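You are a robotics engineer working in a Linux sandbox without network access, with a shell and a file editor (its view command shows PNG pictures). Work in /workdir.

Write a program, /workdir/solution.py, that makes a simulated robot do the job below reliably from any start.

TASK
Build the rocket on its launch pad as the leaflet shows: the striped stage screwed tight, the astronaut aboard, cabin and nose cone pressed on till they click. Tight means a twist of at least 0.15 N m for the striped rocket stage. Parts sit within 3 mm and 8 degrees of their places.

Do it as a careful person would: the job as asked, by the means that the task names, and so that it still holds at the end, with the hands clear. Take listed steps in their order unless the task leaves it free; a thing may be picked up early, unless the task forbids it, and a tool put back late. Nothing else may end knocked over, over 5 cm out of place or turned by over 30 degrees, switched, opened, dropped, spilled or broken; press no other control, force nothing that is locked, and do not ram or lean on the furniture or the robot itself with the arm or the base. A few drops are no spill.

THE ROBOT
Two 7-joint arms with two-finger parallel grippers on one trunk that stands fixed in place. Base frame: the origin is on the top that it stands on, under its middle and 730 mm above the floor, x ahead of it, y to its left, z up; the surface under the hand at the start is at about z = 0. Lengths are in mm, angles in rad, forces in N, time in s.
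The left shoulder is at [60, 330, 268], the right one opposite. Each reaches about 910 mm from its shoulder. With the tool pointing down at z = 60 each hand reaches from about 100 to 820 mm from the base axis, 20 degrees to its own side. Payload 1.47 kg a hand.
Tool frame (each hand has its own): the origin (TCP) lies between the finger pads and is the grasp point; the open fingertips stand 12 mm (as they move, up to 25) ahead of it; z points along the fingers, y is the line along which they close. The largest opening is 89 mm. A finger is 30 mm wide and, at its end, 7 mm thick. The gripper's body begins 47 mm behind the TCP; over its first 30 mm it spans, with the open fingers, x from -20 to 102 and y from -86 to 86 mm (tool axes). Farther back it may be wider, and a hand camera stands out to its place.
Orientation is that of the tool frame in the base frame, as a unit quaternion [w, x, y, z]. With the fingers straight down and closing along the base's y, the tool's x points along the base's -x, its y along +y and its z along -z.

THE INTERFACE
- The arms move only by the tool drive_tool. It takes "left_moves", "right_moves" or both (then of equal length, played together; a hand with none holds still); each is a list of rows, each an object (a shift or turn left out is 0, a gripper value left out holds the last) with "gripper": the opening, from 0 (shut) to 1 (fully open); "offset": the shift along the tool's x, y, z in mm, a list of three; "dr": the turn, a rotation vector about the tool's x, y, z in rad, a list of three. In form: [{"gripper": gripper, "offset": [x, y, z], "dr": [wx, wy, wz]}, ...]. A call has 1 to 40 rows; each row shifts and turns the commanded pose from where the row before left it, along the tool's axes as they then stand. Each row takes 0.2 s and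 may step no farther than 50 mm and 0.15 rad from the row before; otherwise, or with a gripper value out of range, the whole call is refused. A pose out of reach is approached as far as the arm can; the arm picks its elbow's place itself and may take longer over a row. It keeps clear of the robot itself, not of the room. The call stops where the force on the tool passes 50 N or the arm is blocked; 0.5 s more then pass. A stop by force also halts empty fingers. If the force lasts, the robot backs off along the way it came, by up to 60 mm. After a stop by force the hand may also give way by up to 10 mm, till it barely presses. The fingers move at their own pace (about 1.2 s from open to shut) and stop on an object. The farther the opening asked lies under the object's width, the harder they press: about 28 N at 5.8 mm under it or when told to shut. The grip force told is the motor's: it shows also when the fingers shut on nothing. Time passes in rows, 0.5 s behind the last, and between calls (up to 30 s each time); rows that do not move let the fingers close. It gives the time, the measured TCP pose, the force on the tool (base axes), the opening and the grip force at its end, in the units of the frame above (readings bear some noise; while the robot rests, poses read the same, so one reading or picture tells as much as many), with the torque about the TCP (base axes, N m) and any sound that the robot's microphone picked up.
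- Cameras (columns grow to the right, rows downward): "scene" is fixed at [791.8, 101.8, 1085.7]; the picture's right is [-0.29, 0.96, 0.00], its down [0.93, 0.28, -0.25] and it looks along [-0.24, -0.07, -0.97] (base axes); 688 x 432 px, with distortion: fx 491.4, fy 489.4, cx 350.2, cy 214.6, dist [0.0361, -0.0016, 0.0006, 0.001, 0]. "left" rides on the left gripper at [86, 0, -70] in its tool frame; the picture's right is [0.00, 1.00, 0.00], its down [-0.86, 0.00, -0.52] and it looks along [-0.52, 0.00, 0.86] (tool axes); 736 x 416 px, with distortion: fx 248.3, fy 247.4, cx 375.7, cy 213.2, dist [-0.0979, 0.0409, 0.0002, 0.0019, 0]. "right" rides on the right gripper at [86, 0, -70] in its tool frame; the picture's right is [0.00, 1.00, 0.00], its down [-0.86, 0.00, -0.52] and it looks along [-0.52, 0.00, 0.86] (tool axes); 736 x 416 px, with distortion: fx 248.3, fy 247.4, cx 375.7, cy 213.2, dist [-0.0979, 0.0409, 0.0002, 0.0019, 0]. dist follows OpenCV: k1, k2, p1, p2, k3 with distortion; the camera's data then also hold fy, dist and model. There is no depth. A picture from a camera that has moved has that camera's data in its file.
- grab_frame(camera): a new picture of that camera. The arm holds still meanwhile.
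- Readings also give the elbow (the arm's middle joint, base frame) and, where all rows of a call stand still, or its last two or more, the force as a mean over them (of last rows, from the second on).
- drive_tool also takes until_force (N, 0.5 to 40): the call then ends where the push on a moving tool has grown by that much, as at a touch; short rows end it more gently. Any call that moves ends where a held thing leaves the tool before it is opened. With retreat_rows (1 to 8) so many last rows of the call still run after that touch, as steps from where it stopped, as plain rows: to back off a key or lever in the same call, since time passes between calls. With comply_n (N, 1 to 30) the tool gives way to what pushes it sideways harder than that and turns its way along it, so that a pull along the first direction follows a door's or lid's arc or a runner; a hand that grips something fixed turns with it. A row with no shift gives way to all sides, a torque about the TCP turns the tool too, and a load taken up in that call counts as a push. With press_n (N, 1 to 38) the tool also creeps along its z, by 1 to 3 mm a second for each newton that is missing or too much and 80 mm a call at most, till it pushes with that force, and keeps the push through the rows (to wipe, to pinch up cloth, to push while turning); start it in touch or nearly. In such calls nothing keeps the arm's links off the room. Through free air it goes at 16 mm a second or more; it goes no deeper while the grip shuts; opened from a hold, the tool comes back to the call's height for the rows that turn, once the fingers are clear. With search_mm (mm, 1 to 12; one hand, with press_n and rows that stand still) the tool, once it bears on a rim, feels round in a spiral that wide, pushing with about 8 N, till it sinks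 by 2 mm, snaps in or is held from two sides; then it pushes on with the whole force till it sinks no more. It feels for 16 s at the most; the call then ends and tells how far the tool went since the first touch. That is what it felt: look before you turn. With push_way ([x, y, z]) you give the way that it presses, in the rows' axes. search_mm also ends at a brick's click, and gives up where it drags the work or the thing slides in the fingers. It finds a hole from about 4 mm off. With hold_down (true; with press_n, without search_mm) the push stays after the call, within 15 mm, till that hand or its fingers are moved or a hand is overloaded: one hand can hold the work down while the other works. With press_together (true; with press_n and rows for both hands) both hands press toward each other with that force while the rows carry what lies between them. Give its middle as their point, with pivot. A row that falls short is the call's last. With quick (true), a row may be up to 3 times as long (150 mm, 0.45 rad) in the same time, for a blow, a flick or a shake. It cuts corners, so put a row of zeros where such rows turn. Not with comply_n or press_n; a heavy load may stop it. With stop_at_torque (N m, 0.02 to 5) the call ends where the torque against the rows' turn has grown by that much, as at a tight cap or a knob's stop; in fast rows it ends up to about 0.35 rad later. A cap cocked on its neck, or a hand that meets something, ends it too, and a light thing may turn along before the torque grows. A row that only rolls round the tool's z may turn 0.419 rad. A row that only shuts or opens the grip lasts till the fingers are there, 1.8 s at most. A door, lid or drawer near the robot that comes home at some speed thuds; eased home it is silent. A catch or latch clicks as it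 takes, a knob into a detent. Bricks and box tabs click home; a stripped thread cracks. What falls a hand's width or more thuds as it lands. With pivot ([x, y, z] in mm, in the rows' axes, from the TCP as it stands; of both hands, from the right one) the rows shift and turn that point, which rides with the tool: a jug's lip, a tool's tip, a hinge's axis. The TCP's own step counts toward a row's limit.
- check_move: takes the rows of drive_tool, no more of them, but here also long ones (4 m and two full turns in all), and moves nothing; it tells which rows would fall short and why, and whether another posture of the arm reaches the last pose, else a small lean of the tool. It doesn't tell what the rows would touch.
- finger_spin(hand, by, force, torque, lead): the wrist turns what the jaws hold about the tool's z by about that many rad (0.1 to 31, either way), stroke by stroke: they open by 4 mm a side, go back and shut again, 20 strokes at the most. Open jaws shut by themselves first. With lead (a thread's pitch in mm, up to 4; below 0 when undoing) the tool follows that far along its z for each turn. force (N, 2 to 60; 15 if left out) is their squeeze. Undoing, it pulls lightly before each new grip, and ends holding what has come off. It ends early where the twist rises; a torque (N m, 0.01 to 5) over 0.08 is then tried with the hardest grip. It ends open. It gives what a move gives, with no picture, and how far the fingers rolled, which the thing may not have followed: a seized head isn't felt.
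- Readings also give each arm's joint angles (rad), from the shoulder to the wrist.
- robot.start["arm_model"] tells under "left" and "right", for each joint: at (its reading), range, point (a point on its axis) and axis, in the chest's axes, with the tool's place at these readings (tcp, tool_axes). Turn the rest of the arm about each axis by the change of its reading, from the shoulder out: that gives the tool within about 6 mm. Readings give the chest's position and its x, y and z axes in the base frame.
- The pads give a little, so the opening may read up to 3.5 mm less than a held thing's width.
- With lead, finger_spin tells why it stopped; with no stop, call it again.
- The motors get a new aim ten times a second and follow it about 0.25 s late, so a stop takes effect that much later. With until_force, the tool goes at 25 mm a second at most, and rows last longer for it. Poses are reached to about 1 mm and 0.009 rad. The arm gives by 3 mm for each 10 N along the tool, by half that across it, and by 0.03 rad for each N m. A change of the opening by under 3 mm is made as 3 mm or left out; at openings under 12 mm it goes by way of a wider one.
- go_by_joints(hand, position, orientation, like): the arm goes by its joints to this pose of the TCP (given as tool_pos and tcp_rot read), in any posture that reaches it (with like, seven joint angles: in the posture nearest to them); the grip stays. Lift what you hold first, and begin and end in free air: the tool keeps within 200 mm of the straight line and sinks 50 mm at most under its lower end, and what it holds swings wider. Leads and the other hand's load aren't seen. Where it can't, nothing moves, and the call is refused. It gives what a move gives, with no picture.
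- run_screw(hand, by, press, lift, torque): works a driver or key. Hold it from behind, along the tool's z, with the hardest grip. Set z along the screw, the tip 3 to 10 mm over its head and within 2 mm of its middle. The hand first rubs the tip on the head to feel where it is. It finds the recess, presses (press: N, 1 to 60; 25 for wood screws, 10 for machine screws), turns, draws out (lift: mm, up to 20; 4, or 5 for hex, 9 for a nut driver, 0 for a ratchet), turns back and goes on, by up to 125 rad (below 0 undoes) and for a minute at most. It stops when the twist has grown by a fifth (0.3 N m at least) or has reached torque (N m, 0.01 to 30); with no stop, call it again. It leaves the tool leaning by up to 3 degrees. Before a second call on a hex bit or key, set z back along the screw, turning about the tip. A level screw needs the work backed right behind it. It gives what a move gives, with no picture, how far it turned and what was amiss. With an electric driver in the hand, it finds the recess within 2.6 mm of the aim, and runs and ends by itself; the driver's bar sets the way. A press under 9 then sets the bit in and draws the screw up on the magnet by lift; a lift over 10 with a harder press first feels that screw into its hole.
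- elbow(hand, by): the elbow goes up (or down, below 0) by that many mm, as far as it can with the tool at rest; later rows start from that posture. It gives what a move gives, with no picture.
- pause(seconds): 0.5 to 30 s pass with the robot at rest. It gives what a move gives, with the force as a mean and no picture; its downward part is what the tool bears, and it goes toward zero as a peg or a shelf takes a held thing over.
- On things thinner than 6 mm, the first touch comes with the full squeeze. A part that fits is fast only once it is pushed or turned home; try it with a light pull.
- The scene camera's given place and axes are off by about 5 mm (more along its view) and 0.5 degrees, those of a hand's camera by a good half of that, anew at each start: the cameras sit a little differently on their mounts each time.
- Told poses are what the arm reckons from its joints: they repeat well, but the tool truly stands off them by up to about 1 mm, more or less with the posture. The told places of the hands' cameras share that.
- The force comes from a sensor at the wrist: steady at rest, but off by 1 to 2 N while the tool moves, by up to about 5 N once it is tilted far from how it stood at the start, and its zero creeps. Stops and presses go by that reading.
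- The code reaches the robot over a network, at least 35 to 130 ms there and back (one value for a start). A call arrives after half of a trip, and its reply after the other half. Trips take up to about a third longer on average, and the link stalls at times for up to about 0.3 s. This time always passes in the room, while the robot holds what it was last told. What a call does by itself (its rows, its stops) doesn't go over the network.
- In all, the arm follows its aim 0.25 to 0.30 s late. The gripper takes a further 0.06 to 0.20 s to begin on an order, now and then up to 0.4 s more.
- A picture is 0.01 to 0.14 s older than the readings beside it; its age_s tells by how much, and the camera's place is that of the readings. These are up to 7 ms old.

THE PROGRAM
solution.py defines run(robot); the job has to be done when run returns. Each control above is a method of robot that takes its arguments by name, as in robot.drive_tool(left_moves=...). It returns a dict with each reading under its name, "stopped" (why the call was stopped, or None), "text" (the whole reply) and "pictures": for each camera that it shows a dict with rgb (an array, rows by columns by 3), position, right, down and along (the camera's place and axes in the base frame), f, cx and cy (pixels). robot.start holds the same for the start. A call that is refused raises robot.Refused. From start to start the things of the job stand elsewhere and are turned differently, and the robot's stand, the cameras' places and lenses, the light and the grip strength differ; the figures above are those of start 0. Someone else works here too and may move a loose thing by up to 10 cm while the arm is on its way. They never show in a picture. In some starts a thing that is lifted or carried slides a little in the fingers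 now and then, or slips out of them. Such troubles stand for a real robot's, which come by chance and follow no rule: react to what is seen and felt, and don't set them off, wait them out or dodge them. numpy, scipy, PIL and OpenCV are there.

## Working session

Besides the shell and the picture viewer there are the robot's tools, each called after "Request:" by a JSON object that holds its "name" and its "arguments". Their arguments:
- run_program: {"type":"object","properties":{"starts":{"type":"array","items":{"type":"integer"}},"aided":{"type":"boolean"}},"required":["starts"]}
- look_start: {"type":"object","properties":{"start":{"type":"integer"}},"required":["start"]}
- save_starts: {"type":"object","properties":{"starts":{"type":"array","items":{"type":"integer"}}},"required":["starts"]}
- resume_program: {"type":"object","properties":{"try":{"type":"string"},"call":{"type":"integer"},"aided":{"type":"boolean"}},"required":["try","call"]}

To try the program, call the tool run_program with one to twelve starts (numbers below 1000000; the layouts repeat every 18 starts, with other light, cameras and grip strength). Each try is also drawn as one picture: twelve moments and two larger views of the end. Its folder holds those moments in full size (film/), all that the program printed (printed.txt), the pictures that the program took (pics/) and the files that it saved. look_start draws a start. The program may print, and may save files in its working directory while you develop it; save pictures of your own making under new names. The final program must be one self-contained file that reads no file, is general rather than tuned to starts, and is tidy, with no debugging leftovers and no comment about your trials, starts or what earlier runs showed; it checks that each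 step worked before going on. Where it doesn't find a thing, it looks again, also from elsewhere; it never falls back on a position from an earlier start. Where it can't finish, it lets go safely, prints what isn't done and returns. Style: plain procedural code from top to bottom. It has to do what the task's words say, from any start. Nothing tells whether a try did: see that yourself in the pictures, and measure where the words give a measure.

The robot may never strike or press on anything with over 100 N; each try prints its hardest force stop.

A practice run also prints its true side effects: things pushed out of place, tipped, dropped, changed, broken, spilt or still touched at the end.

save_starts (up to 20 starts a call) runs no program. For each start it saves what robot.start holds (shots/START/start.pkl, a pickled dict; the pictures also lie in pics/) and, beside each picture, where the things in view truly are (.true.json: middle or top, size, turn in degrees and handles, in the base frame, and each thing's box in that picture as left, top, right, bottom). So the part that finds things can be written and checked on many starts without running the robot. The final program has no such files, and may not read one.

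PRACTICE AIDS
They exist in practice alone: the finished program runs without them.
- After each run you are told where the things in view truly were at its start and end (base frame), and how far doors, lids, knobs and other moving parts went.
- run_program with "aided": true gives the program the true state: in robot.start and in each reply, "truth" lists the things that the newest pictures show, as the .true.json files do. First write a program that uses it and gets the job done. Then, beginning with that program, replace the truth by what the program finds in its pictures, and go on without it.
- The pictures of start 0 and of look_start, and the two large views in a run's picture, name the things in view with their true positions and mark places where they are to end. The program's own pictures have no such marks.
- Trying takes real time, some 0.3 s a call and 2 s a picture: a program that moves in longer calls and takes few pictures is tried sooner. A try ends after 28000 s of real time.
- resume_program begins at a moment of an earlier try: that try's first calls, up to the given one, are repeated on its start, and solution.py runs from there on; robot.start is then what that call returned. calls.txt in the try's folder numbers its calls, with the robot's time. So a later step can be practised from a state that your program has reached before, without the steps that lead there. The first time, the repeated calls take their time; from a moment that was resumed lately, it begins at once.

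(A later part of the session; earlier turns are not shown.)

```bash
cd /workdir && cat src/a_head.py src/b_shapes.py src/c_parts.py
```

```text
"""Builds the toy rocket on its launch pad with two arms.

Lengths are in mm, angles in rad, forces in N. A pose is a 4 x 4 matrix. Every part is found by
fitting its known shape to the edges in pictures of the hand cameras: where it lies, how it sits
in the fingers and where it has come to rest on the rocket.
"""
import itertools

import cv2
import numpy as np
from scipy.optimize import linear_sum_assignment
from scipy.spatial.transform import Rotation

X, Y, Z = np.eye(3)
HANDS = ("left", "right")


# ------------------------------------------------------------------------------------ geometry

def unit(v):
    v = np.asarray(v, float)
    return v / (np.linalg.norm(v, axis=-1, keepdims=True) + 1e-12)


def turn(vector):
    """Rotation matrix of a rotation vector."""
    return cv2.Rodrigues(np.asarray(vector, float))[0]


def turn_vector(matrix):
    return Rotation.from_matrix(matrix).as_rotvec()


def frame(origin=(0, 0, 0), axes=np.eye(3)):
    pose = np.eye(4)
    pose[:3, :3], pose[:3, 3] = axes, origin
    return pose


def shift(x=0.0, y=0.0, z=0.0):
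    return frame((x, y, z))


def spin(angle, axis=Z):
    return frame(axes=turn(angle * axis))


def inverse(pose):
    return frame(-pose[:3, :3].T @ pose[:3, 3], pose[:3, :3].T)


def carry(pose, points):
    return points @ pose[:3, :3].T + pose[:3, 3]


def angle_between(a, b):
    return float(np.arccos(np.clip(unit(a) @ unit(b), -1, 1)))


def swing(a, b):
    """The smallest rotation that takes direction a to direction b."""
    normal = np.cross(unit(a), unit(b))
    if np.linalg.norm(normal) < 1e-9:
        normal = np.cross(a, X if abs(a[0]) < 0.9 else Y)
    return turn(unit(normal) * angle_between(a, b))


def wrap(angle, period=2 * np.pi):
    return (angle + period / 2) % period - period / 2


def heading(vector):
    return float(np.arctan2(vector[1], vector[0]))


def level(angle):
    """The horizontal direction with this heading."""
    return np.array([np.cos(angle), np.sin(angle), 0.0])


def moved(pose, step, about):
    """The pose shifted by step[:3] and turned by the rotation vector step[3:] about a point."""
    rotation = turn(step[3:])
    return frame(about + step[:3] - rotation @ about, rotation) @ pose


# -------------------------------------------------------------------------------------- shapes

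def section(polygons):
    """A table of the depth (below 0: distance) of points in a plane figure."""
    corners = np.vstack(polygons)
    pitch = max(0.25, np.ptp(corners, axis=0).max() / 300)
    low, high = corners.min(0) - 24 * pitch, corners.max(0) + 24 * pitch
    grid = np.stack(np.meshgrid(*[np.arange(a, b, pitch) for a, b in zip(low, high)], indexing="ij"), -1)
    distance, inside = np.full(grid.shape[:2], np.inf), np.zeros(grid.shape[:2], bool)
    for polygon in polygons:
        for a, b in zip(polygon, np.roll(polygon, -1, 0)):
            side, offset = b - a, grid - a
            share = np.clip(offset @ side / (side @ side + 1e-12), 0, 1)
            distance = np.minimum(distance, np.linalg.norm(offset - share[..., None] * side, axis=-1))
            spanned = (a[1] > grid[..., 1]) != (b[1] > grid[..., 1])
            inside ^= spanned & ((offset[..., 0] * side[1] < offset[..., 1] * side[0]) == (side[1] > 0))
    return dict(low=low, pitch=pitch, table=np.where(inside, distance, -distance).astype(np.float32))


def section_depth(figure, u, v):
    i, j = (u - figure["low"][0]) / figure["pitch"], (v - figure["low"][1]) / figure["pitch"]
    rows, columns = figure["table"].shape
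    ci, cj = np.clip(i, 0, rows - 1), np.clip(j, 0, columns - 1)
    inner, beyond = figure["table"][(ci + 0.5).astype(int), (cj + 0.5).astype(int)], np.hypot(i - ci, j - cj) * figure["pitch"]
    return np.where(beyond > 0, -np.hypot(inner, beyond), inner)


def spread(a, b, spacing):
    """Evenly spaced points between a and b."""
    count = max(1, round(np.linalg.norm(b - a) / spacing))
    return a + (np.arange(count)[:, None] + 0.5) / count * (b - a)


def circle(radius, height, spacing):
    count = max(12, round(2 * np.pi * radius / spacing))
    out = np.array([level(a) for a in (np.arange(count) + 0.5) * 2 * np.pi / count])
    return radius * out + height * Z, out


def lathe(corners, spacing=2.5, clear=False):
    """A turned piece. Its outline runs from the bottom up and outside first, as (radius, height,
    colour of the side that begins there); sides without a colour are not looked for."""
    outline = np.array([corner[:2] for corner in corners], float)
    paints = [corner[2] for corner in corners]
    sides = np.roll(outline, -1, 0) - outline
    normals = unit(sides[:, ::-1] * [1, -1])
    piece = dict(edges=[], walls=[], skin=[], clear=clear, cut=False, frame=None)
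    for k, (radius, height) in enumerate(outline):
        sharp = normals[k] @ normals[k - 1] < 0.68 or paints[k] != paints[k - 1]
        if radius > 0 and sharp and (paints[k] or paints[k - 1]):
            points, out = circle(radius, height, spacing)
            piece["edges"].append(np.hstack([points, np.cross(Z, out)]))
        if paints[k]:
            if normals[k, 0] > 0.3:
                piece["walls"] += [[*at, *normals[k]] for at in spread(outline[k], outline[k] + sides[k], spacing)]
            for r, z in spread(outline[k], outline[k] + sides[k], 2.4 * spacing):
                points, out = circle(r, z, 2.8 * spacing)
                piece["skin"] += [(p, normals[k, 0] * o + normals[k, 1] * Z, paints[k]) for p, o in zip(points, out)]
    mirrored = np.vstack([outline, outline[::-1] * [-1, 1]])
    solid = outline[0, 0] == 0 and outline[-1, 0] == 0
    piece["figure"] = section([np.delete(mirrored, [len(outline), -1], 0) if solid else outline])
    piece["corners"] = np.vstack([circle(r, z, max(r, 1) / 4)[0] for r, z in outline])
    return piece


def prism(polygons, low, high, paint, pose=np.eye(4), spacing=2.5, cut=False):
    """A piece of even thickness: counter-clockwise polygons in x and y, from z = low to high."""
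    polygons = [np.array(polygon, float) for polygon in polygons]
    piece = dict(edges=[], walls=[], skin=[], clear=False, cut=cut, frame=inverse(pose), span=(low, high),
                 figure=section(polygons))
    lines, skin = [], []
    for polygon in polygons:
        for a, b in zip(polygon, np.roll(polygon, -1, 0)):
            lines += [(np.r_[a, low], np.r_[b, low]), (np.r_[a, high], np.r_[b, high]), (np.r_[a, low], np.r_[a, high])]
            for at in spread(a, b, 2.4 * spacing):
                skin += [(p, np.cross(unit(np.r_[b - a, 0]), Z)) for p in spread(np.r_[at, low], np.r_[at, high], 2.4 * spacing)]
    corners = np.vstack(polygons)
    for at in itertools.product(*[spread(a, b, 2.4 * spacing)[:, 0] for a, b in zip(corners.min(0)[:, None], corners.max(0)[:, None])]):
        if section_depth(piece["figure"], *np.array(at)) > 1:
            skin += [(np.r_[at, low], -Z), (np.r_[at, high], Z)]
    if paint:
        for a, b in lines:
            points = carry(pose, spread(a, b, spacing))
            piece["edges"].append(np.hstack([points, np.tile(pose[:3, :3] @ unit(b - a), (len(points), 1))]))
        piece["skin"] = [] if cut else [(carry(pose, p), pose[:3, :3] @ n, paint) for p, n in skin]
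    piece["corners"] = carry(pose, np.array([a for line in lines for a in line]))
    return piece


def rectangle(x0, x1, y0, y1):
    return [(x0, y0), (x1, y0), (x1, y1), (x0, y1)]


def piece_depth(piece, points):
    if piece["frame"] is None:
        return section_depth(piece["figure"], np.hypot(points[..., 0], points[..., 1]), points[..., 2])
    local = carry(piece["frame"], points)
    across = section_depth(piece["figure"], local[..., 0], local[..., 1])
    along = np.minimum(local[..., 2] - piece["span"][0], piece["span"][1] - local[..., 2])
    return np.where((across < 0) & (along < 0), -np.hypot(across, along), np.minimum(across, along))


def depth(shape, points, opaque=False):
    """How deep points lie in a shape (below 0: how far outside it)."""
    result = np.full(points.shape[:-1], -np.inf)
    for piece in shape["pieces"]:
        if not (opaque and piece["clear"]):
            inner = piece_depth(piece, points)
            result = np.minimum(result, -inner) if piece["cut"] else np.maximum(result, inner)
    return result


def assemble(*pieces):
    """A shape from pieces, with the edges and the coloured points that lie on its outside."""
    shape = dict(pieces=pieces)
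    edges = [np.zeros((0, 6))]
    for piece in pieces:
        for points in piece["edges"]:
            keep = np.ones(len(points), bool)
            for other in pieces:
                if other is not piece and not piece["cut"]:
                    keep &= piece_depth(other, points[:, :3] * [0.99, 0.99, 1] if other["cut"] else points[:, :3]) < (-0.3 if other["cut"] else 0.3)
            edges.append(points[keep])
    skin = [spot for piece in pieces for spot in piece["skin"]]
    spots, normals = (np.array([spot[k] for spot in skin]).reshape(-1, 3) for k in (0, 1))
    outside = np.flatnonzero((depth(shape, spots + 0.8 * normals) < 0) & (depth(shape, spots - 0.6 * normals) > 0))
    outside = np.random.default_rng(0).permutation(outside)
    corners = np.vstack([piece["corners"] for piece in pieces if not piece["cut"]])
    middle = (corners.min(0) + corners.max(0)) / 2
    shape.update(edges=np.vstack(edges), walls=np.array([w for piece in pieces for w in piece["walls"]]).reshape(-1, 4),
                 spots=spots[outside], normals=normals[outside], paints=np.array([spot[2] for spot in skin])[outside],
                 corners=corners, middle=middle, radius=np.linalg.norm(corners - middle, axis=1).max())
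    return shape


def outline(shape, eye):
    """Points and directions of a shape's edges, and of its round walls as seen from an eye."""
    r, z, out, up = shape["walls"].T
    cosine = (r - up * (eye[2] - z) / out) / (np.hypot(*eye[:2]) + 1e-9)
    seen = np.abs(cosine) < 0.98
    parts = [shape["edges"]]
    for sign in (1, -1):
        angle = heading(eye) + sign * np.arccos(cosine[seen])
        c, s = np.cos(angle), np.sin(angle)
        parts.append(np.c_[r[seen] * c, r[seen] * s, z[seen], -up[seen] * c, -up[seen] * s, out[seen]])
    both = np.vstack(parts)
    return both[:, :3], both[:, 3:]


def hidden(points, eye, solids):
    """Which points are hidden from the eye by the solids, given as (shape, pose, least depth)."""
    covered = np.zeros(len(points), bool)
    for shape, pose, least in solids:
        back = inverse(pose)
        local, source = carry(back, points), carry(back, eye)
        rays = unit(source - local)
        closest = ((shape["middle"] - local) * rays).sum(1)
        half = np.sqrt(np.maximum((shape["radius"] + 2) ** 2 - ((shape["middle"] - local) ** 2).sum(1) + closest ** 2, 0))
        near, far = np.maximum(closest - half, 0.8), np.minimum(closest + half, np.linalg.norm(source - local, axis=1))
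        hit = np.flatnonzero((far > near) & ~covered)
        if len(hit):
            along = near[hit, None] + (far - near)[hit, None] * np.linspace(0, 1, 36) ** 1.3
            samples = (local[hit, None] + along[..., None] * rays[hit, None]).astype(np.float32)
            covered[hit] = depth(shape, samples, opaque=True).max(1) > least
    return covered


# --------------------------------------------------------------------------- the kit and the hand

UPRIGHT = frame(axes=np.array([X, Z, -Y]).T)
SIDEWAYS = frame(axes=np.array([Y, Z, X]).T)
T_SLOT = np.array([(13.2, -4.9), (17.9, -4.9), (17.9, -2.3), (23.9, -2.3), (23.9, 2.3), (17.9, 2.3), (17.9, 4.9), (13.2, 4.9)])
BOARD = prism([rectangle(-120, 120, -140, 140)], 0, 12, "slate", spacing=7)

SHAPES = {
    "pad": assemble(
        lathe([(0, 0, None), (68, 0, None), (68, 10.5, None), (67.2, 11, "grey"), (59.95, 12.1, "yellow"), (57.25, 12.1, "grey"),
               (31.2, 12.1, "steel"), (0, 12.1, None)], 4),
        prism([rectangle(-6, 6, -6, 6)], 12, 84.4, "steel"),
        lathe([(0, 84, None), (4, 84, None), (4, 91, "steel"), (4, 101.8, "steel"), (3, 104.4, "steel"), (0, 104.4, None)], 1.5)),
    "nozzle": assemble(lathe([(8.7, 0, "black"), (20.7, 0, "black"), (20.7, 8, "black"), (14, 24, "black"), (8.7, 24, None)], 2)),
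    "tail": assemble(
        lathe([(0, 0, "white"), (24.1, 0, "white"), (24.1, 44, "white"), (0, 44, None)]),
        prism([T_SLOT @ turn(k * np.pi / 2 * Z)[:2, :2] for k in range(4)], 4.7, 44.01, "white", cut=True),
        prism([rectangle(-6.15, 6.15, -6.15, 6.15)], -0.01, 44.01, "white", cut=True)),
    "fin": assemble(
        prism([[(4.1, 22.8), (12, 20.6), (34, 0), (45, 0), (45, 32.3), (22, 55.6), (11.2, 60.2), (4.1, 60.2)]], -2.05, 2.05, "red", UPRIGHT, 2),
        prism([rectangle(0, 4.1, 22.8, 60.2)], -4.68, 4.68, "red", UPRIGHT, 2)),
    "ring": assemble(lathe([(8.8, 0, "blue"), (26, 0, "blue"), (26, 9.9, "blue"), (8.8, 9.9, None)])),
    "stage": assemble(lathe([(4.5, 0, "white"), (24, 0, "white"), (24, 30, "red"), (24, 37.9, "white"), (24, 50, "white"),
                             (17, 50, "white"), (17, 55.5, "white"), (15.5, 57, "white"), (0, 57, None), (0, 16, None), (4.5, 16, None)])),
    "cabin": assemble(
        lathe([(0, 7, None), (17.3, 7, None), (17.3, 0, "blue"), (24, 0, "blue"), (24, 11.8, "bluish"), (11.9, 11.8, "bluish"), (11.9, 16.7, "blue"),
               (9.7, 16.7, "blue"), (9.7, 11.8, "blue"), (0, 11.8, None)]),
        lathe([(21, 11.8, None), (24, 11.8, "glass"), (24, 40, "glass"), (21, 40, None)], clear=True)),
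    "astronaut": assemble(lathe([(0, 0, "orange"), (8.9, 0, "orange"), (8.9, 4.6, "orange"), (7.75, 8.6, "orange"), (8.75, 23.5, "orange"),
                                 (5.7, 29.9, "white"), (7.0, 32.4, "white"), (7.9, 34.9, "black"), (7.9, 39.5, "white"),
                                 (7.6, 42, "white"), (4.3, 46, "white"), (0, 46, None)], 1.5)),
    "nose": assemble(lathe([(24.4, 0, "red"), (27.45, 0, "red"), (27.6, 10, "red"), (26.1, 20, "red"), (23.25, 30, "red"), (19.25, 40, "red"),
                            (14.5, 50, "red"), (8.5, 60, "red"), (1.1, 69.4, "red"), (0, 69.4, None), (0, 30, None), (12.2, 30, None),
                            (12.2, 7, "red"), (24.4, 7, None)])),
    "hull board": assemble(BOARD),
    "fin board": assemble(BOARD, prism([rectangle(-95, -25, -90, 110)], 12, 34, "wood", spacing=6)),
    "leaflet": assemble(prism([[(-92, 0), (96, 0), (10, 180)]], -205, 205, None, SIDEWAYS),
                        prism([[(-94, 0), (52, 259), (50, 260), (-96, 1)]], -210, 210, "paper", SIDEWAYS, 12)),
    "stand": assemble(lathe([(0, 0, None), (52, 0, None), (52, 70, None), (25, 100, None), (25, 900, None), (0, 900, None)]),
                      *[prism([circle(66, 0, 25)[0][:, :2] + (60, y)], 0, 150, None) for y in (-330, 330)]),
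}
FINS = ("fin 1", "fin 2", "fin 3", "fin 4")

CAMERA_MOUNT = frame((86, 0, -70), np.array([[0, 1, 0], [-0.8559, 0, -0.5172], [-0.5172, 0, 0.8559]]).T)
FINGER = assemble(prism([[(0, 0), (0, -42), (6, -60), (40, -85), (52, -68), (22, -42), (10, -38), (10, -17), (7.5, -15), (7.5, 0)]],
                        -15, 15, None, SIDEWAYS))
FULL_GAP = 89.0

# The outline of an open finger as the hand's camera sees it: lines in the tool frame, with the way out of the finger.
FINGER_LINES = np.array([((-14.9, 44.4, -22), (-14.9, 44.4, 6), -2 * X), ((-10, 44.4, 9.7), (10, 44.4, 9.7), 2 * Z),
                         ((14, 47.2, 10.2), (14, 50, 10.2), Z), ((14, 52.3, -3), (14, 52.3, 9), Y), ((14, 53.4, -26), (14, 53.4, -11), Y)])
FINGER_POINTS, FINGER_TANGENTS, FINGER_OUTWARD = np.array([(point, unit(b - a), out) for side in (1, -1) for a, b, out in FINGER_LINES * [1, side, 1]
                                                           for point in spread(a, b, 1.5)]).transpose(1, 0, 2)

STATE = {"mount error": {camera: np.eye(4) for camera in HANDS + ("scene",)}, "things": {}, "aim": {},
         "held": dict.fromkeys(HANDS), "tare": dict.fromkeys(HANDS, np.zeros(6)), "clicks": 0, "table": {},
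         "not there": [], "not reached": [], "rocket": []}


def kind_of(name):
    return "fin" if name in FINS else name


def finger_reach(gap):
    """How far the fingertips stand ahead of the TCP at an opening."""
    return float(np.sqrt(55 ** 2 - (gap / 2 - 9) ** 2) - 29.8)


def finger_poses(gap):
    return [spin(angle) @ shift(0, gap / 2, finger_reach(gap)) for angle in (0, np.pi)]


def hand_balls(gap):
    """Balls (x, y, z, radius) in the tool frame that cover the hand."""
    finger = [(x, 3.5, z, 3.5) for x in (-11.5, -4, 4, 11.5) for z in (-3.5, -10)]
    finger += [(x, 6.5, z, 7) for x in (-9, 0, 9) for z in (-18, -27, -36)] + [(0, 14, -50, 17), (0, 27, -64, 17), (0, 37, -74, 19)]
    balls = [(x, side * (y + gap / 2), z + finger_reach(gap), r) for x, y, z, r in finger for side in (1, -1)]
    balls += [(x, y, -58, 13) for x in (-12, 12) for y in (-42, -21, 0, 21, 42)] + [(0, y, -82, 31) for y in (-27, 0, 27)]
    balls += [(0, y, z, 41) for y in (-18, 18) for z in (-112, -145)] + [(0, 0, -180, 48)]
    balls += [(92, 0, -81, 25), (68, 0, -98, 14), (50, 0, -110, 14)]
    return np.array(balls, float)
```

```bash
cd /workdir && cat src/d_vision.py
```

```text
# ------------------------------------------------------------------------------------ pictures

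def make_view(picture, camera):
    """What is kept of a picture. A hand camera's place is reckoned from the tool's, as the arm's moves are."""
    u, _, v = np.linalg.svd(np.array([picture["right"], picture["down"], picture["along"]], float).T)
    told = frame(picture["position"], u @ v)
    rgb = cv2.GaussianBlur(np.asarray(picture["rgb"], np.float32), (0, 0), 0.6)
    view = dict(camera=camera, told=told, rgb=rgb, focal=np.array([picture["f"], picture.get("fy", picture["f"])]),
                centre=np.array([picture["cx"], picture["cy"]]), dist=picture.get("dist", np.zeros(5)), blockers=[])
    if camera in HANDS:
        view["tool"] = frame(STATE["now"][camera + "_tool_pos"], told[:3, :3] @ CAMERA_MOUNT[:3, :3].T)
        view["told"] = view["tool"] @ CAMERA_MOUNT
        view["blockers"] = [(FINGER, view["tool"] @ pose, -1.2) for pose in finger_poses(finger_gap(camera))]
    mask_robot(view)
    return view


def camera_pose(view):
    return view["told"] @ STATE["mount error"][view["camera"]]


def project(view, points):
    local = carry(inverse(camera_pose(view)), points)
    x, y = (local[..., k] / np.maximum(local[..., 2], 1) for k in (0, 1))
    k1, k2, p1, p2, k3 = view["dist"]
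    square = np.minimum(x * x + y * y, 4)
    radial = 1 + square * (k1 + square * (k2 + square * k3))
    bent = [x * radial + 2 * p1 * x * y + p2 * (square + 2 * x * x), y * radial + p1 * (square + 2 * y * y) + 2 * p2 * x * y]
    return np.stack(bent, -1) * view["focal"] + view["centre"]


def in_picture(view, pixels, margin=3):
    """Which pixels lie in the picture and are not taken by the palm or the other arm."""
    rows, columns = view["rgb"].shape[:2]
    u, v = (np.clip(pixels[..., k], 0, size - 1).astype(int) for k, size in enumerate((columns, rows)))
    return (u > margin) & (v > margin) & (u < columns - margin) & (v < rows - margin) & (view["unobstructed"][v, u] > 0)


def sample(image, pixels):
    pixels = pixels.astype(np.float32).reshape(len(pixels), -1, 2)
    return cv2.remap(image, pixels[..., 0], pixels[..., 1], cv2.INTER_LINEAR, borderMode=cv2.BORDER_REPLICATE)


def seen_outline(view, shape, pose, others=(), riders=()):
    """The visible points of a shape's outline, with their directions. Others may hide it. Riders are
    shapes that go with it, with their poses in its frame."""
    eye, seen = camera_pose(view)[:3, 3], []
    group = [(shape, pose, 0.4)] + [(rider, pose @ offset, 0.4) for rider, offset in riders]
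    for member, place, _ in group:
        points, tangents = outline(member, carry(inverse(place), eye))
        points, tangents = carry(place, points), tangents @ place[:3, :3].T
        keep = in_picture(view, project(view, points)) & (np.abs((unit(eye - points) * tangents).sum(1)) < 0.97)
        seen.append(np.hstack([points, tangents])[keep])
    seen = np.vstack(seen)
    seen = seen[~hidden(seen[:, :3], eye, [*view["blockers"], *group, *others])]
    return seen[:, :3], seen[:, 3:]


def match_edges(view, points, tangents, reach):
    """Looks across the outline for the picture's edges. Gives for each point the pixels that it
    moves across its edge for a mm along x, y and z, the pixels to that edge and its clearness."""
    if len(points) == 0:
        return np.zeros((0, 3)), np.zeros(0), np.zeros(0)
    pixels = project(view, points[:, None] + 0.1 * np.vstack([np.zeros(3), np.eye(3)]))
    slopes = (pixels[:, 1:] - pixels[:, :1]) / 0.1
    along = unit(np.einsum("ni,nij->nj", tangents, slopes))
    across = along[:, ::-1] * [1, -1]
    offsets = np.arange(-reach - 1, reach + 1.1, 0.5)
    line = pixels[:, :1] + offsets[:, None] * across[:, None]
    before, after = (sample(view["rgb"], line + side * along[:, None]) for side in (-0.8, 0.8))
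    colour = (before + after) / 2
    change = np.linalg.norm(colour[:, 2:] - colour[:, :-2], axis=2)
    clean = change - 0.6 * np.linalg.norm(after - before, axis=2)[:, 1:-1]
    contrast = np.maximum(clean - 1.0, 0) / (0.035 * colour[:, 1:-1].mean(2) + 3.5)
    peak = (change[:, 1:-1] >= change[:, :-2]) & (change[:, 1:-1] > change[:, 2:])
    clearness = (contrast / (contrast + 1))[:, 1:-1] * peak
    best = np.argmax(clearness * np.exp(-0.9 * (offsets[2:-2] / reach) ** 2), 1)
    rows = np.arange(len(points))
    a, b, c = (change[rows, best + k] for k in range(3))
    distance = offsets[2:-2][best] + np.clip(0.25 * (a - c) / np.minimum(a - 2 * b + c, -1e-6), -0.25, 0.25)
    return np.einsum("nij,nj->ni", slopes, across), distance, clearness[rows, best]


def edge_rows(view, points, tangents, reach, about):
    """Weighted equations for a step of the outline: its shift, and its turn about a point."""
    slopes, distance, clearness = match_edges(view, points, tangents, reach)
    weight = clearness / (1 + (distance / (0.4 * reach)) ** 2) / (0.4 + 0.25 * reach)
    return np.hstack([slopes, np.cross(points - about, slopes)]) * weight[:, None], distance * weight


def fit(shape, pose, views, reaches, slack, axes=np.eye(3), others=(), riders=()):
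    """Moves a shape till its outline lies on the edges in the views, which are looked for within
    each reach in turn. The slack tells how far it may be from the given pose, along and about the axes."""
    stiffness = np.kron(np.eye(2), axes.T) / np.array(slack)[:, None]
    gone = np.zeros(6)
    for reach in reaches:
        seen = [(view, carry(inverse(pose), points), tangents @ pose[:3, :3])
                for view in views for points, tangents in [seen_outline(view, shape, pose, others, riders)]]
        for _ in range(2):
            middle = carry(pose, shape["middle"])
            blocks = [edge_rows(view, carry(pose, points), tangents @ pose[:3, :3].T, reach, middle) for view, points, tangents in seen]
            blocks.append((stiffness, -stiffness @ gone))
            step = np.linalg.lstsq(np.vstack([b[0] for b in blocks]), np.concatenate([b[1] for b in blocks]), rcond=None)[0]
            pose, gone = moved(pose, step, middle), gone + step
    return pose


def scan(shape, pose, views, changes, others=(), riders=()):
    """Of some changes to a shape's pose, in its own frame, the one that lays its outline on the most edges. Gives that pose."""
    scores, choices = np.zeros(len(changes)), pose @ changes
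    for view in views:
        points, tangents = seen_outline(view, shape, pose, others, riders)
        some = slice(None, None, len(points) // 300 + 1)
        ends = [carry(inverse(pose), points[some] + step * tangents[some]) for step in (0, 0.1)]
        for first in range(0, len(choices) * bool(len(points)), 500):
            chunk = choices[first:first + 500]
            pixels, ahead = (project(view, end @ chunk[:, :3, :3].transpose(0, 2, 1) + chunk[:, None, :3, 3]) for end in ends)
            along = unit(ahead - pixels)
            left, right, before, after = (sample(view["rgb"], pixels + side * way) for way in (along[..., ::-1] * [1, -1], along) for side in (1.2, -1.2))
            contrast = np.maximum(np.linalg.norm(left - right, axis=2) - np.linalg.norm(before - after, axis=2) - 1, 0) / (0.035 * left.mean(2) + 3.5)
            scores[first:first + 500] += (contrast / (contrast + 1) * in_picture(view, pixels)).sum(1)
    return choices[scores.argmax()]
```

```bash
cd /workdir && cat src/e_arms.py
```

```text
# ---------------------------------------------------------------------------------------- arms

JOINT_STIFFNESS = np.array([1.5, 1.5, 1.0, 1.0, 1.0, 0.8, 0.8]) * 1e6
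TOOL_GIVE = np.array([0.12, 0.12, 0.25])
SHOULDER = 63


class Trouble(Exception):
    """A step that did not work."""


def arm_chain(hand, joints):
    """Tool poses, and a point on each joint's axis with that axis, for rows of joint angles."""
    model = STATE["arms"][hand]
    rotation, origin = np.tile(np.eye(3), (len(joints), 1, 1)), np.tile(STATE["chest"], (len(joints), 1))
    points, axes = [], []
    for point, axis, angle in zip(np.array(model["point"]), unit(model["axis"]), (joints - model["at"]).T):
        points.append(rotation @ point + origin)
        axes.append(rotation @ axis)
        cross = np.cross(np.eye(3), axis)
        rotation = rotation @ (np.eye(3) + np.sin(angle)[:, None, None] * cross + (1 - np.cos(angle))[:, None, None] * (cross @ cross))
        origin = points[-1] - rotation @ point
    tools = np.tile(np.eye(4), (len(joints), 1, 1))
    tools[:, :3, :3], tools[:, :3, 3] = rotation @ np.array(model["tool_axes"]).T, rotation @ model["tcp"] + origin
    return tools, np.stack(points, 1), np.stack(axes, 1)


def solve_joints(hand, goals, joints, rounds=30, margin=1.0):
    """Joint angles for tool poses, from first guesses whose third joint stays. Also gives how
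    awkward each posture is: infinite if it misses its goal or lies at a limit or a singularity."""
    joints, free = joints.copy(), [0, 1, 3, 4, 5, 6]
    for _ in range(rounds):
        tools, points, axes = arm_chain(hand, joints)
        miss = np.hstack([(goals - tools)[:, :3, 3] / 300, turn_vector(goals[:, :3, :3] @ tools[:, :3, :3].transpose(0, 2, 1))])
        slopes = np.concatenate([np.cross(axes, tools[:, None, :3, 3] - points) / 300, axes], 2)[:, free]
        step = np.linalg.solve(slopes @ slopes.transpose(0, 2, 1) + 2e-3 * np.eye(6), slopes @ miss[..., None])[..., 0]
        joints[:, free] += step * np.minimum(1, 0.5 / (np.abs(step).max(1, keepdims=True) + 1e-9))
    joints[:, ::2] = wrap(joints[:, ::2])
    low, high = np.array(STATE["arms"][hand]["range"]).T
    room = np.minimum(joints - low, high - joints).min(1)
    agility = np.linalg.svd(slopes, compute_uv=False)[:, -1]
    cost = (0.6 * np.abs(joints[:, 2]) + 0.25 * np.abs(joints[:, 4]) + 0.1 * joints[:, 6] ** 2 + 4 * np.maximum(0.6 - room, 0)
            + 12 * np.maximum(0.25 - agility, 0) + np.maximum(450 - points[:, 3, 2], 0) / 150)
    return joints, np.where((np.abs(miss).max(1) < 2e-3) & (room > 0.16 * margin) & (agility > 0.04 + 0.04 * margin) & (joints[:, 3] > 0.5 * margin), cost, np.inf)


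def other_hand(hand):
    return HANDS[hand == "left"]


def shoulder_of(hand):
    return STATE["chest"] + STATE["arms"][hand]["point"][0]


def joint_angles(hand):
    return np.array(STATE["now"][hand + "_joint angles"], float)


def finger_gap(hand):
    return STATE["now"][hand + "_finger_gap"]


def arm_balls(hand, joints, gap, load=None):
    """Centres and radii of balls that cover the hand, a load, the forearm and, last, the upper arm, for rows of joint angles."""
    tools, points, _ = arm_chain(hand, joints)
    balls = hand_balls(gap)
    if load:
        spots = carry(load[1], load[0]["spots"])
        balls = np.vstack([balls, np.c_[spots, np.ones(len(spots))][::len(spots) // 40 + 1]])
    centres, radii = [balls[:, :3] @ tools[:, :3, :3].transpose(0, 2, 1) + tools[:, None, :3, 3]], [balls[:, 3]]
    for first, last, radius, shares in ((6, 6, 52, (0,)), (4, 6, 62, (0, 0.5)), (3, 4, 78, (0, 0.25, 0.5, 0.75)), (1, 2, 80, (0.4, 0.7, 1))):
        centres.append(points[:, None, first] + np.array(shares)[:, None] * (points[:, None, last] - points[:, None, first]))
        radii.append(np.full(len(shares), radius))
    return np.concatenate(centres, 1), np.concatenate(radii)


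def cover_balls(hand, joints):
    """Centres of the balls that cover the side of the shoulder, for rows of joint angles."""
    _, points, axes = arm_chain(hand, joints)
    return np.stack([points[:, 1] + up * unit(points[:, 2] - points[:, 1]) - side * axes[:, 1] for up, side in ((0, 62), (45, 64), (90, 58), (135, 35))], 1)


def clearances(hand, joints, gap=None, load=None, spare=()):
    """For rows of joint angles, the distances from the arm to the table, to the other arm and to
    each thing that is not spared."""
    centres, radii = arm_balls(hand, joints, finger_gap(hand) if gap is None else gap, load)
    other = other_hand(hand)
    theirs, sizes = arm_balls(other, joint_angles(other)[None], finger_gap(other))
    theirs = [*zip(theirs[0, sizes > 10], sizes[sizes > 10]), *((centre, SHOULDER) for centre in cover_balls(other, joint_angles(other)[None])[0])]
    apart = [(np.linalg.norm(centres - centre, axis=-1) - radii - size - 15).min(1) for centre, size in theirs]
    for side, height in itertools.product(HANDS, (-90, -40, 10)):
        distances = np.linalg.norm(centres - shoulder_of(side) - height * Z, axis=-1) - radii - SHOULDER - 10
        apart.append(distances[:, :-3 if side == hand else None].min(1))
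    result = [(centres[..., 2] - radii * np.where(radii > 50, 1.4, 1)).min(1), np.min(apart, 0)]
    for name, thing in STATE["things"].items():
        if name not in spare and name not in STATE["held"].values():
            local = carry(inverse(thing["pose"]), centres)
            near = np.linalg.norm(local - thing["shape"]["middle"], axis=-1) < thing["shape"]["radius"] + radii + 60
            distance = np.full(near.shape, 200.0)
            distance[near] = -depth(thing["shape"], local[near])
            result.append((distance - radii).min(1))
    return np.array(result).T


def clearance(hand, joints, gap=None, load=None, spare=()):
    return clearances(hand, joints, gap, load, spare).min()


def misgivings(hand, joints):
    """The added cost of postures that bring the shoulder near the leaflet or are like one that was not reached."""
    cost = np.zeros(len(joints))
    for side, posture in STATE["not reached"]:
        cost += 30 * (side == hand) * np.exp(-((joints - posture)[:, :6] ** 2).sum(1) / 0.15)
    if "leaflet" in STATE["things"]:
        room = -depth(SHAPES["leaflet"], carry(inverse(pose_of("leaflet")), cover_balls(hand, joints))) - SHOULDER
        cost += np.maximum(8 - room, 0) @ [0.1, 0.5, 1.5, 1.5]
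    return cost


def postures(hand, goals, gap=None, load=None, spare=(), least=10):
    """The best posture for each tool pose and its cost, which grows as the clearance shrinks."""
    goals = np.array(goals)
    model = STATE["arms"][hand]
    wrists = goals[:, :3, 3] - 220 * goals[:, :3, 2] - shoulder_of(hand)
    bearing = np.arctan2(wrists[:, 1], wrists[:, 0]) * model["axis"][0][2]
    best, costs = np.zeros((len(goals), 7)), np.full(len(goals), np.inf)
    for elbow, roll, bend in ((0, 0, 1.2), (0, 0, -0.8), (0, 1.4, 1.1), (0, -1.4, 1.1), (0.7, 0.5, 1.2), (-0.7, -0.5, 1.2),
                              (0.7, -1, 1), (-0.7, 1, 1)):
        open_ = np.flatnonzero(costs > 1.0)
        if len(open_) == 0:
            break
        seeds = np.tile([0, 0.3, elbow, 1.9, roll, bend, 0.0], (len(open_), 1))
        seeds[:, 0] = bearing[open_] - elbow
        twist = arm_chain(hand, seeds)[0][:, :3, :3].transpose(0, 2, 1) @ goals[open_, :3, :3]
        seeds[:, 6] = np.arctan2(twist[:, 1, 0] - twist[:, 0, 1], twist[:, 0, 0] + twist[:, 1, 1]) * np.sign(np.dot(model["axis"][6], model["tool_axes"][2]))
        joints, cost = solve_joints(hand, goals[open_], seeds)
        good = cost < costs[open_]
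        if good.any():
            room = clearances(hand, joints[good], gap, load, spare)
            cost[good] += np.where(room < least, np.inf, (np.maximum(least + 12 - room, 0) / 8) ** 2).sum(1) + misgivings(hand, joints[good])
        better = cost < costs[open_]
        best[open_[better]], costs[open_[better]] = joints[better], cost[better]
    return best, costs


def between(start, end, shares):
    """Poses on the straight way from one pose to another."""
    twist = turn_vector(end[:3, :3] @ start[:3, :3].T)
    return np.array([frame(start[:3, 3] + s * (end - start)[:3, 3], turn(s * twist) @ start[:3, :3]) for s in shares])


def straight_way(hand, joints, end):
    """The postures along a straight move of the tool, or None if the arm can't follow it."""
    start = arm_chain(hand, joints[None])[0][0]
    count = int(np.linalg.norm((end - start)[:3, 3]) / 12) + 2
    way, cost = solve_joints(hand, between(start, end, np.linspace(0, 1, count + 1)[1:]), np.tile(joints, (count, 1)), 12, 0.3)
    return way if np.isfinite(cost).all() and np.abs(np.diff(np.vstack([joints, way]), axis=0)).max() < 0.35 else None


def act(control, **arguments):
    STATE["now"] = getattr(STATE["robot"], control)(**arguments)
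    STATE["clicks"] += "snap" in STATE["now"]["text"]
    for hand, name in STATE["held"].items():
        if name:
            thing = STATE["things"][name]
            thing["pose"] = told_pose(hand) @ thing["in hand"]
            if "left the tool" in STATE["now"]["text"] or finger_gap(hand) < 0.4 * thing["width"]:
                STATE["held"][hand], STATE["aim"][hand], thing["fallen"] = None, told_pose(hand), True
                raise Trouble(f"the {name} slipped out of the {hand} hand")
    return STATE["now"]


def told_pose(hand):
    w, x, y, z = STATE["now"][hand + "_tcp_rot"]
    return frame(STATE["now"][hand + "_tool_pos"], Rotation.from_quat([x, y, z, w]).as_matrix())


def drive(hand, goal, pace=40.0, twist=0.12, **options):
    """Moves the tool straight to a pose, by pace mm and twist rad a row at most. Gives the reply."""
    start = STATE["aim"][hand]
    count = int(max(np.linalg.norm((goal - start)[:3, 3]) / pace, np.linalg.norm(turn_vector(goal[:3, :3].T @ start[:3, :3])) / twist)) + 1
    way = between(start, goal, np.linspace(0, 1, count + 1))
    steps = [inverse(a) @ b for a, b in zip(way, way[1:])]
    rows = [{"offset": step[:3, 3].tolist(), "dr": turn_vector(step[:3, :3]).tolist()} for step in steps]
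    for first in range(0, count, 40):
        reply = act("drive_tool", **{hand + "_moves": rows[first:first + 40]}, **options)
        if reply["stopped"]:
            break
    told = told_pose(hand)
    line = unit((goal - start)[:3, 3])
    if reply["stopped"] and "on the row's line" in reply["stopped"]:
        share = line @ (told - start)[:3, 3] / (np.linalg.norm((goal - start)[:3, 3]) + 1e-9)
        STATE["aim"][hand] = between(start, goal, [share])[0]
    elif reply["stopped"] or "press_n" in options:
        STATE["aim"][hand] = told
    else:
        STATE["aim"][hand] = goal
    return reply


def felt(hand):
    """The force and the torque on the tool, beyond what it bore when it last hung free."""
    return np.r_[STATE["now"][hand + "_wrist_force"], STATE["now"][hand + "_wrist_torque"]] - STATE["tare"][hand]


def tare(hand):
    STATE["tare"][hand] = STATE["tare"][hand] + felt(hand)


def bear_down(hand, force, rounds=3):
    """Shifts the commanded pose till the tool pushes straight down with a force. The arm's joints
    give under it, which would otherwise push the work sideways."""
    for _ in range(rounds):
        excess = felt(hand)[:3] - force * Z
        if np.linalg.norm(excess) < 1.5:
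            break
        (tool,), (points,), (axes,) = arm_chain(hand, joint_angles(hand)[None])
        levers = np.cross(axes, tool[:3, 3] - points)
        give = levers.T @ (levers / JOINT_STIFFNESS[:, None]) + tool[:3, :3] * TOOL_GIVE @ tool[:3, :3].T
        drive(hand, shift(*give @ excess) @ STATE["aim"][hand], 2)


def set_gap(hand, gap):
    """Opens or shuts the fingers. Gives the opening that they come to."""
    act("drive_tool", **{hand + "_moves": [{"gripper": float(np.clip(gap / FULL_GAP, 0, 1))}]})
    return finger_gap(hand)


def load_of(hand):
    name = STATE["held"][hand]
    return name and (STATE["things"][name]["shape"], STATE["things"][name]["in hand"])


def plan_travel(hand, goal, target):
    """The lowest free way to a pose and posture: straight up, over by the joints, straight down.
    Gives the poses and postures between the legs."""
    start, joints, load = STATE["aim"][hand], joint_angles(hand), load_of(hand)
    ends = [clearance(hand, q[None], load=load) for q in (joints, target)]
    for margin in (22, 8):
        for height in (0, *range(int(min(start[2, 3], goal[2, 3])) + 25, 480, 25)):
            over = [shift(z=max(height - pose[2, 3], 0)) @ pose for pose in (start, goal)]
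            legs = [straight_way(hand, q, top) if top[2, 3] > pose[2, 3] else q[None]
                    for q, pose, top in zip((joints, target), (start, goal), over)]
            if any(leg is None or clearance(hand, leg, load=load) < min(end, margin) - 2 for leg, end in zip(legs, ends)):
                continue
            across = np.linspace(legs[0][-1], legs[1][-1], int(np.abs(legs[0][-1] - legs[1][-1]).max() / 0.04) + 3)
            if clearance(hand, across, load=load) >= margin:
                return over, legs[1][-1]
    return None


def swing_over(hand, pose, posture):
    """Goes by the joints to a pose and posture, in shorter hops if the whole way is refused. Tells whether it got there."""
    for hops in (1, 3, 8):
        way = np.linspace(joint_angles(hand), posture, hops + 1)[1:]
        try:
            for joints, stop in zip(way, [*arm_chain(hand, way)[0][:-1], pose]):
                x, y, z, w = Rotation.from_matrix(stop[:3, :3]).as_quat().tolist()
                reply = act("go_by_joints", hand=hand, position=stop[:3, 3].tolist(), orientation=[w, x, y, z], like=joints.tolist())
                STATE["aim"][hand] = told_pose(hand) if reply["stopped"] else stop
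                if reply["stopped"]:
                    return False
            return True
        except STATE["robot"].Refused:
            continue
    return False


def travel(hand, goal, target):
    """Takes the hand to a pose and posture through free air. Where it can't go on, it turns back. Tells whether it got there."""
    plan = plan_travel(hand, goal, target)
    if plan is None:
        return False
    (first, second), posture = plan
    if first[2, 3] > STATE["aim"][hand][2, 3]:
        drive(hand, first)
    origin = STATE["aim"][hand], joint_angles(hand)
    if not swing_over(hand, second, posture):
        swing_over(hand, *origin)
    elif second[2, 3] > goal[2, 3] and drive(hand, goal)["stopped"]:
        drive(hand, second)
    elif np.linalg.norm((told_pose(hand) - goal)[:3, 3]) < 4:
        return True
    print('not reached', hand, goal[:3, 3].round(), target)  # DEV
    STATE["not reached"].append((hand, target))
    return False


def pointing_down(position, yaw, pitch=0.0):
    """A tool pose whose camera looks along the heading yaw; pitch raises the camera's side."""
    return shift(*position) @ spin(yaw) @ spin(np.pi + pitch, Y)


def looking_at(point, distance, yaw, pitch=0.0):
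    """The tool pose from which the hand's camera has a point in the middle of its picture."""
    return pointing_down(point, yaw, pitch) @ shift(*-carry(CAMERA_MOUNT, distance * Z))


def snap(camera):
    return make_view(STATE["robot"].grab_frame(camera=camera)["pictures"][camera], camera)


def begin(robot):
    STATE.update(robot=robot, now=robot.start, arms=robot.start["arm_model"], chest=np.array(robot.start["chest position"], float))
    for hand in HANDS:
        STATE["aim"][hand] = told_pose(hand)
```

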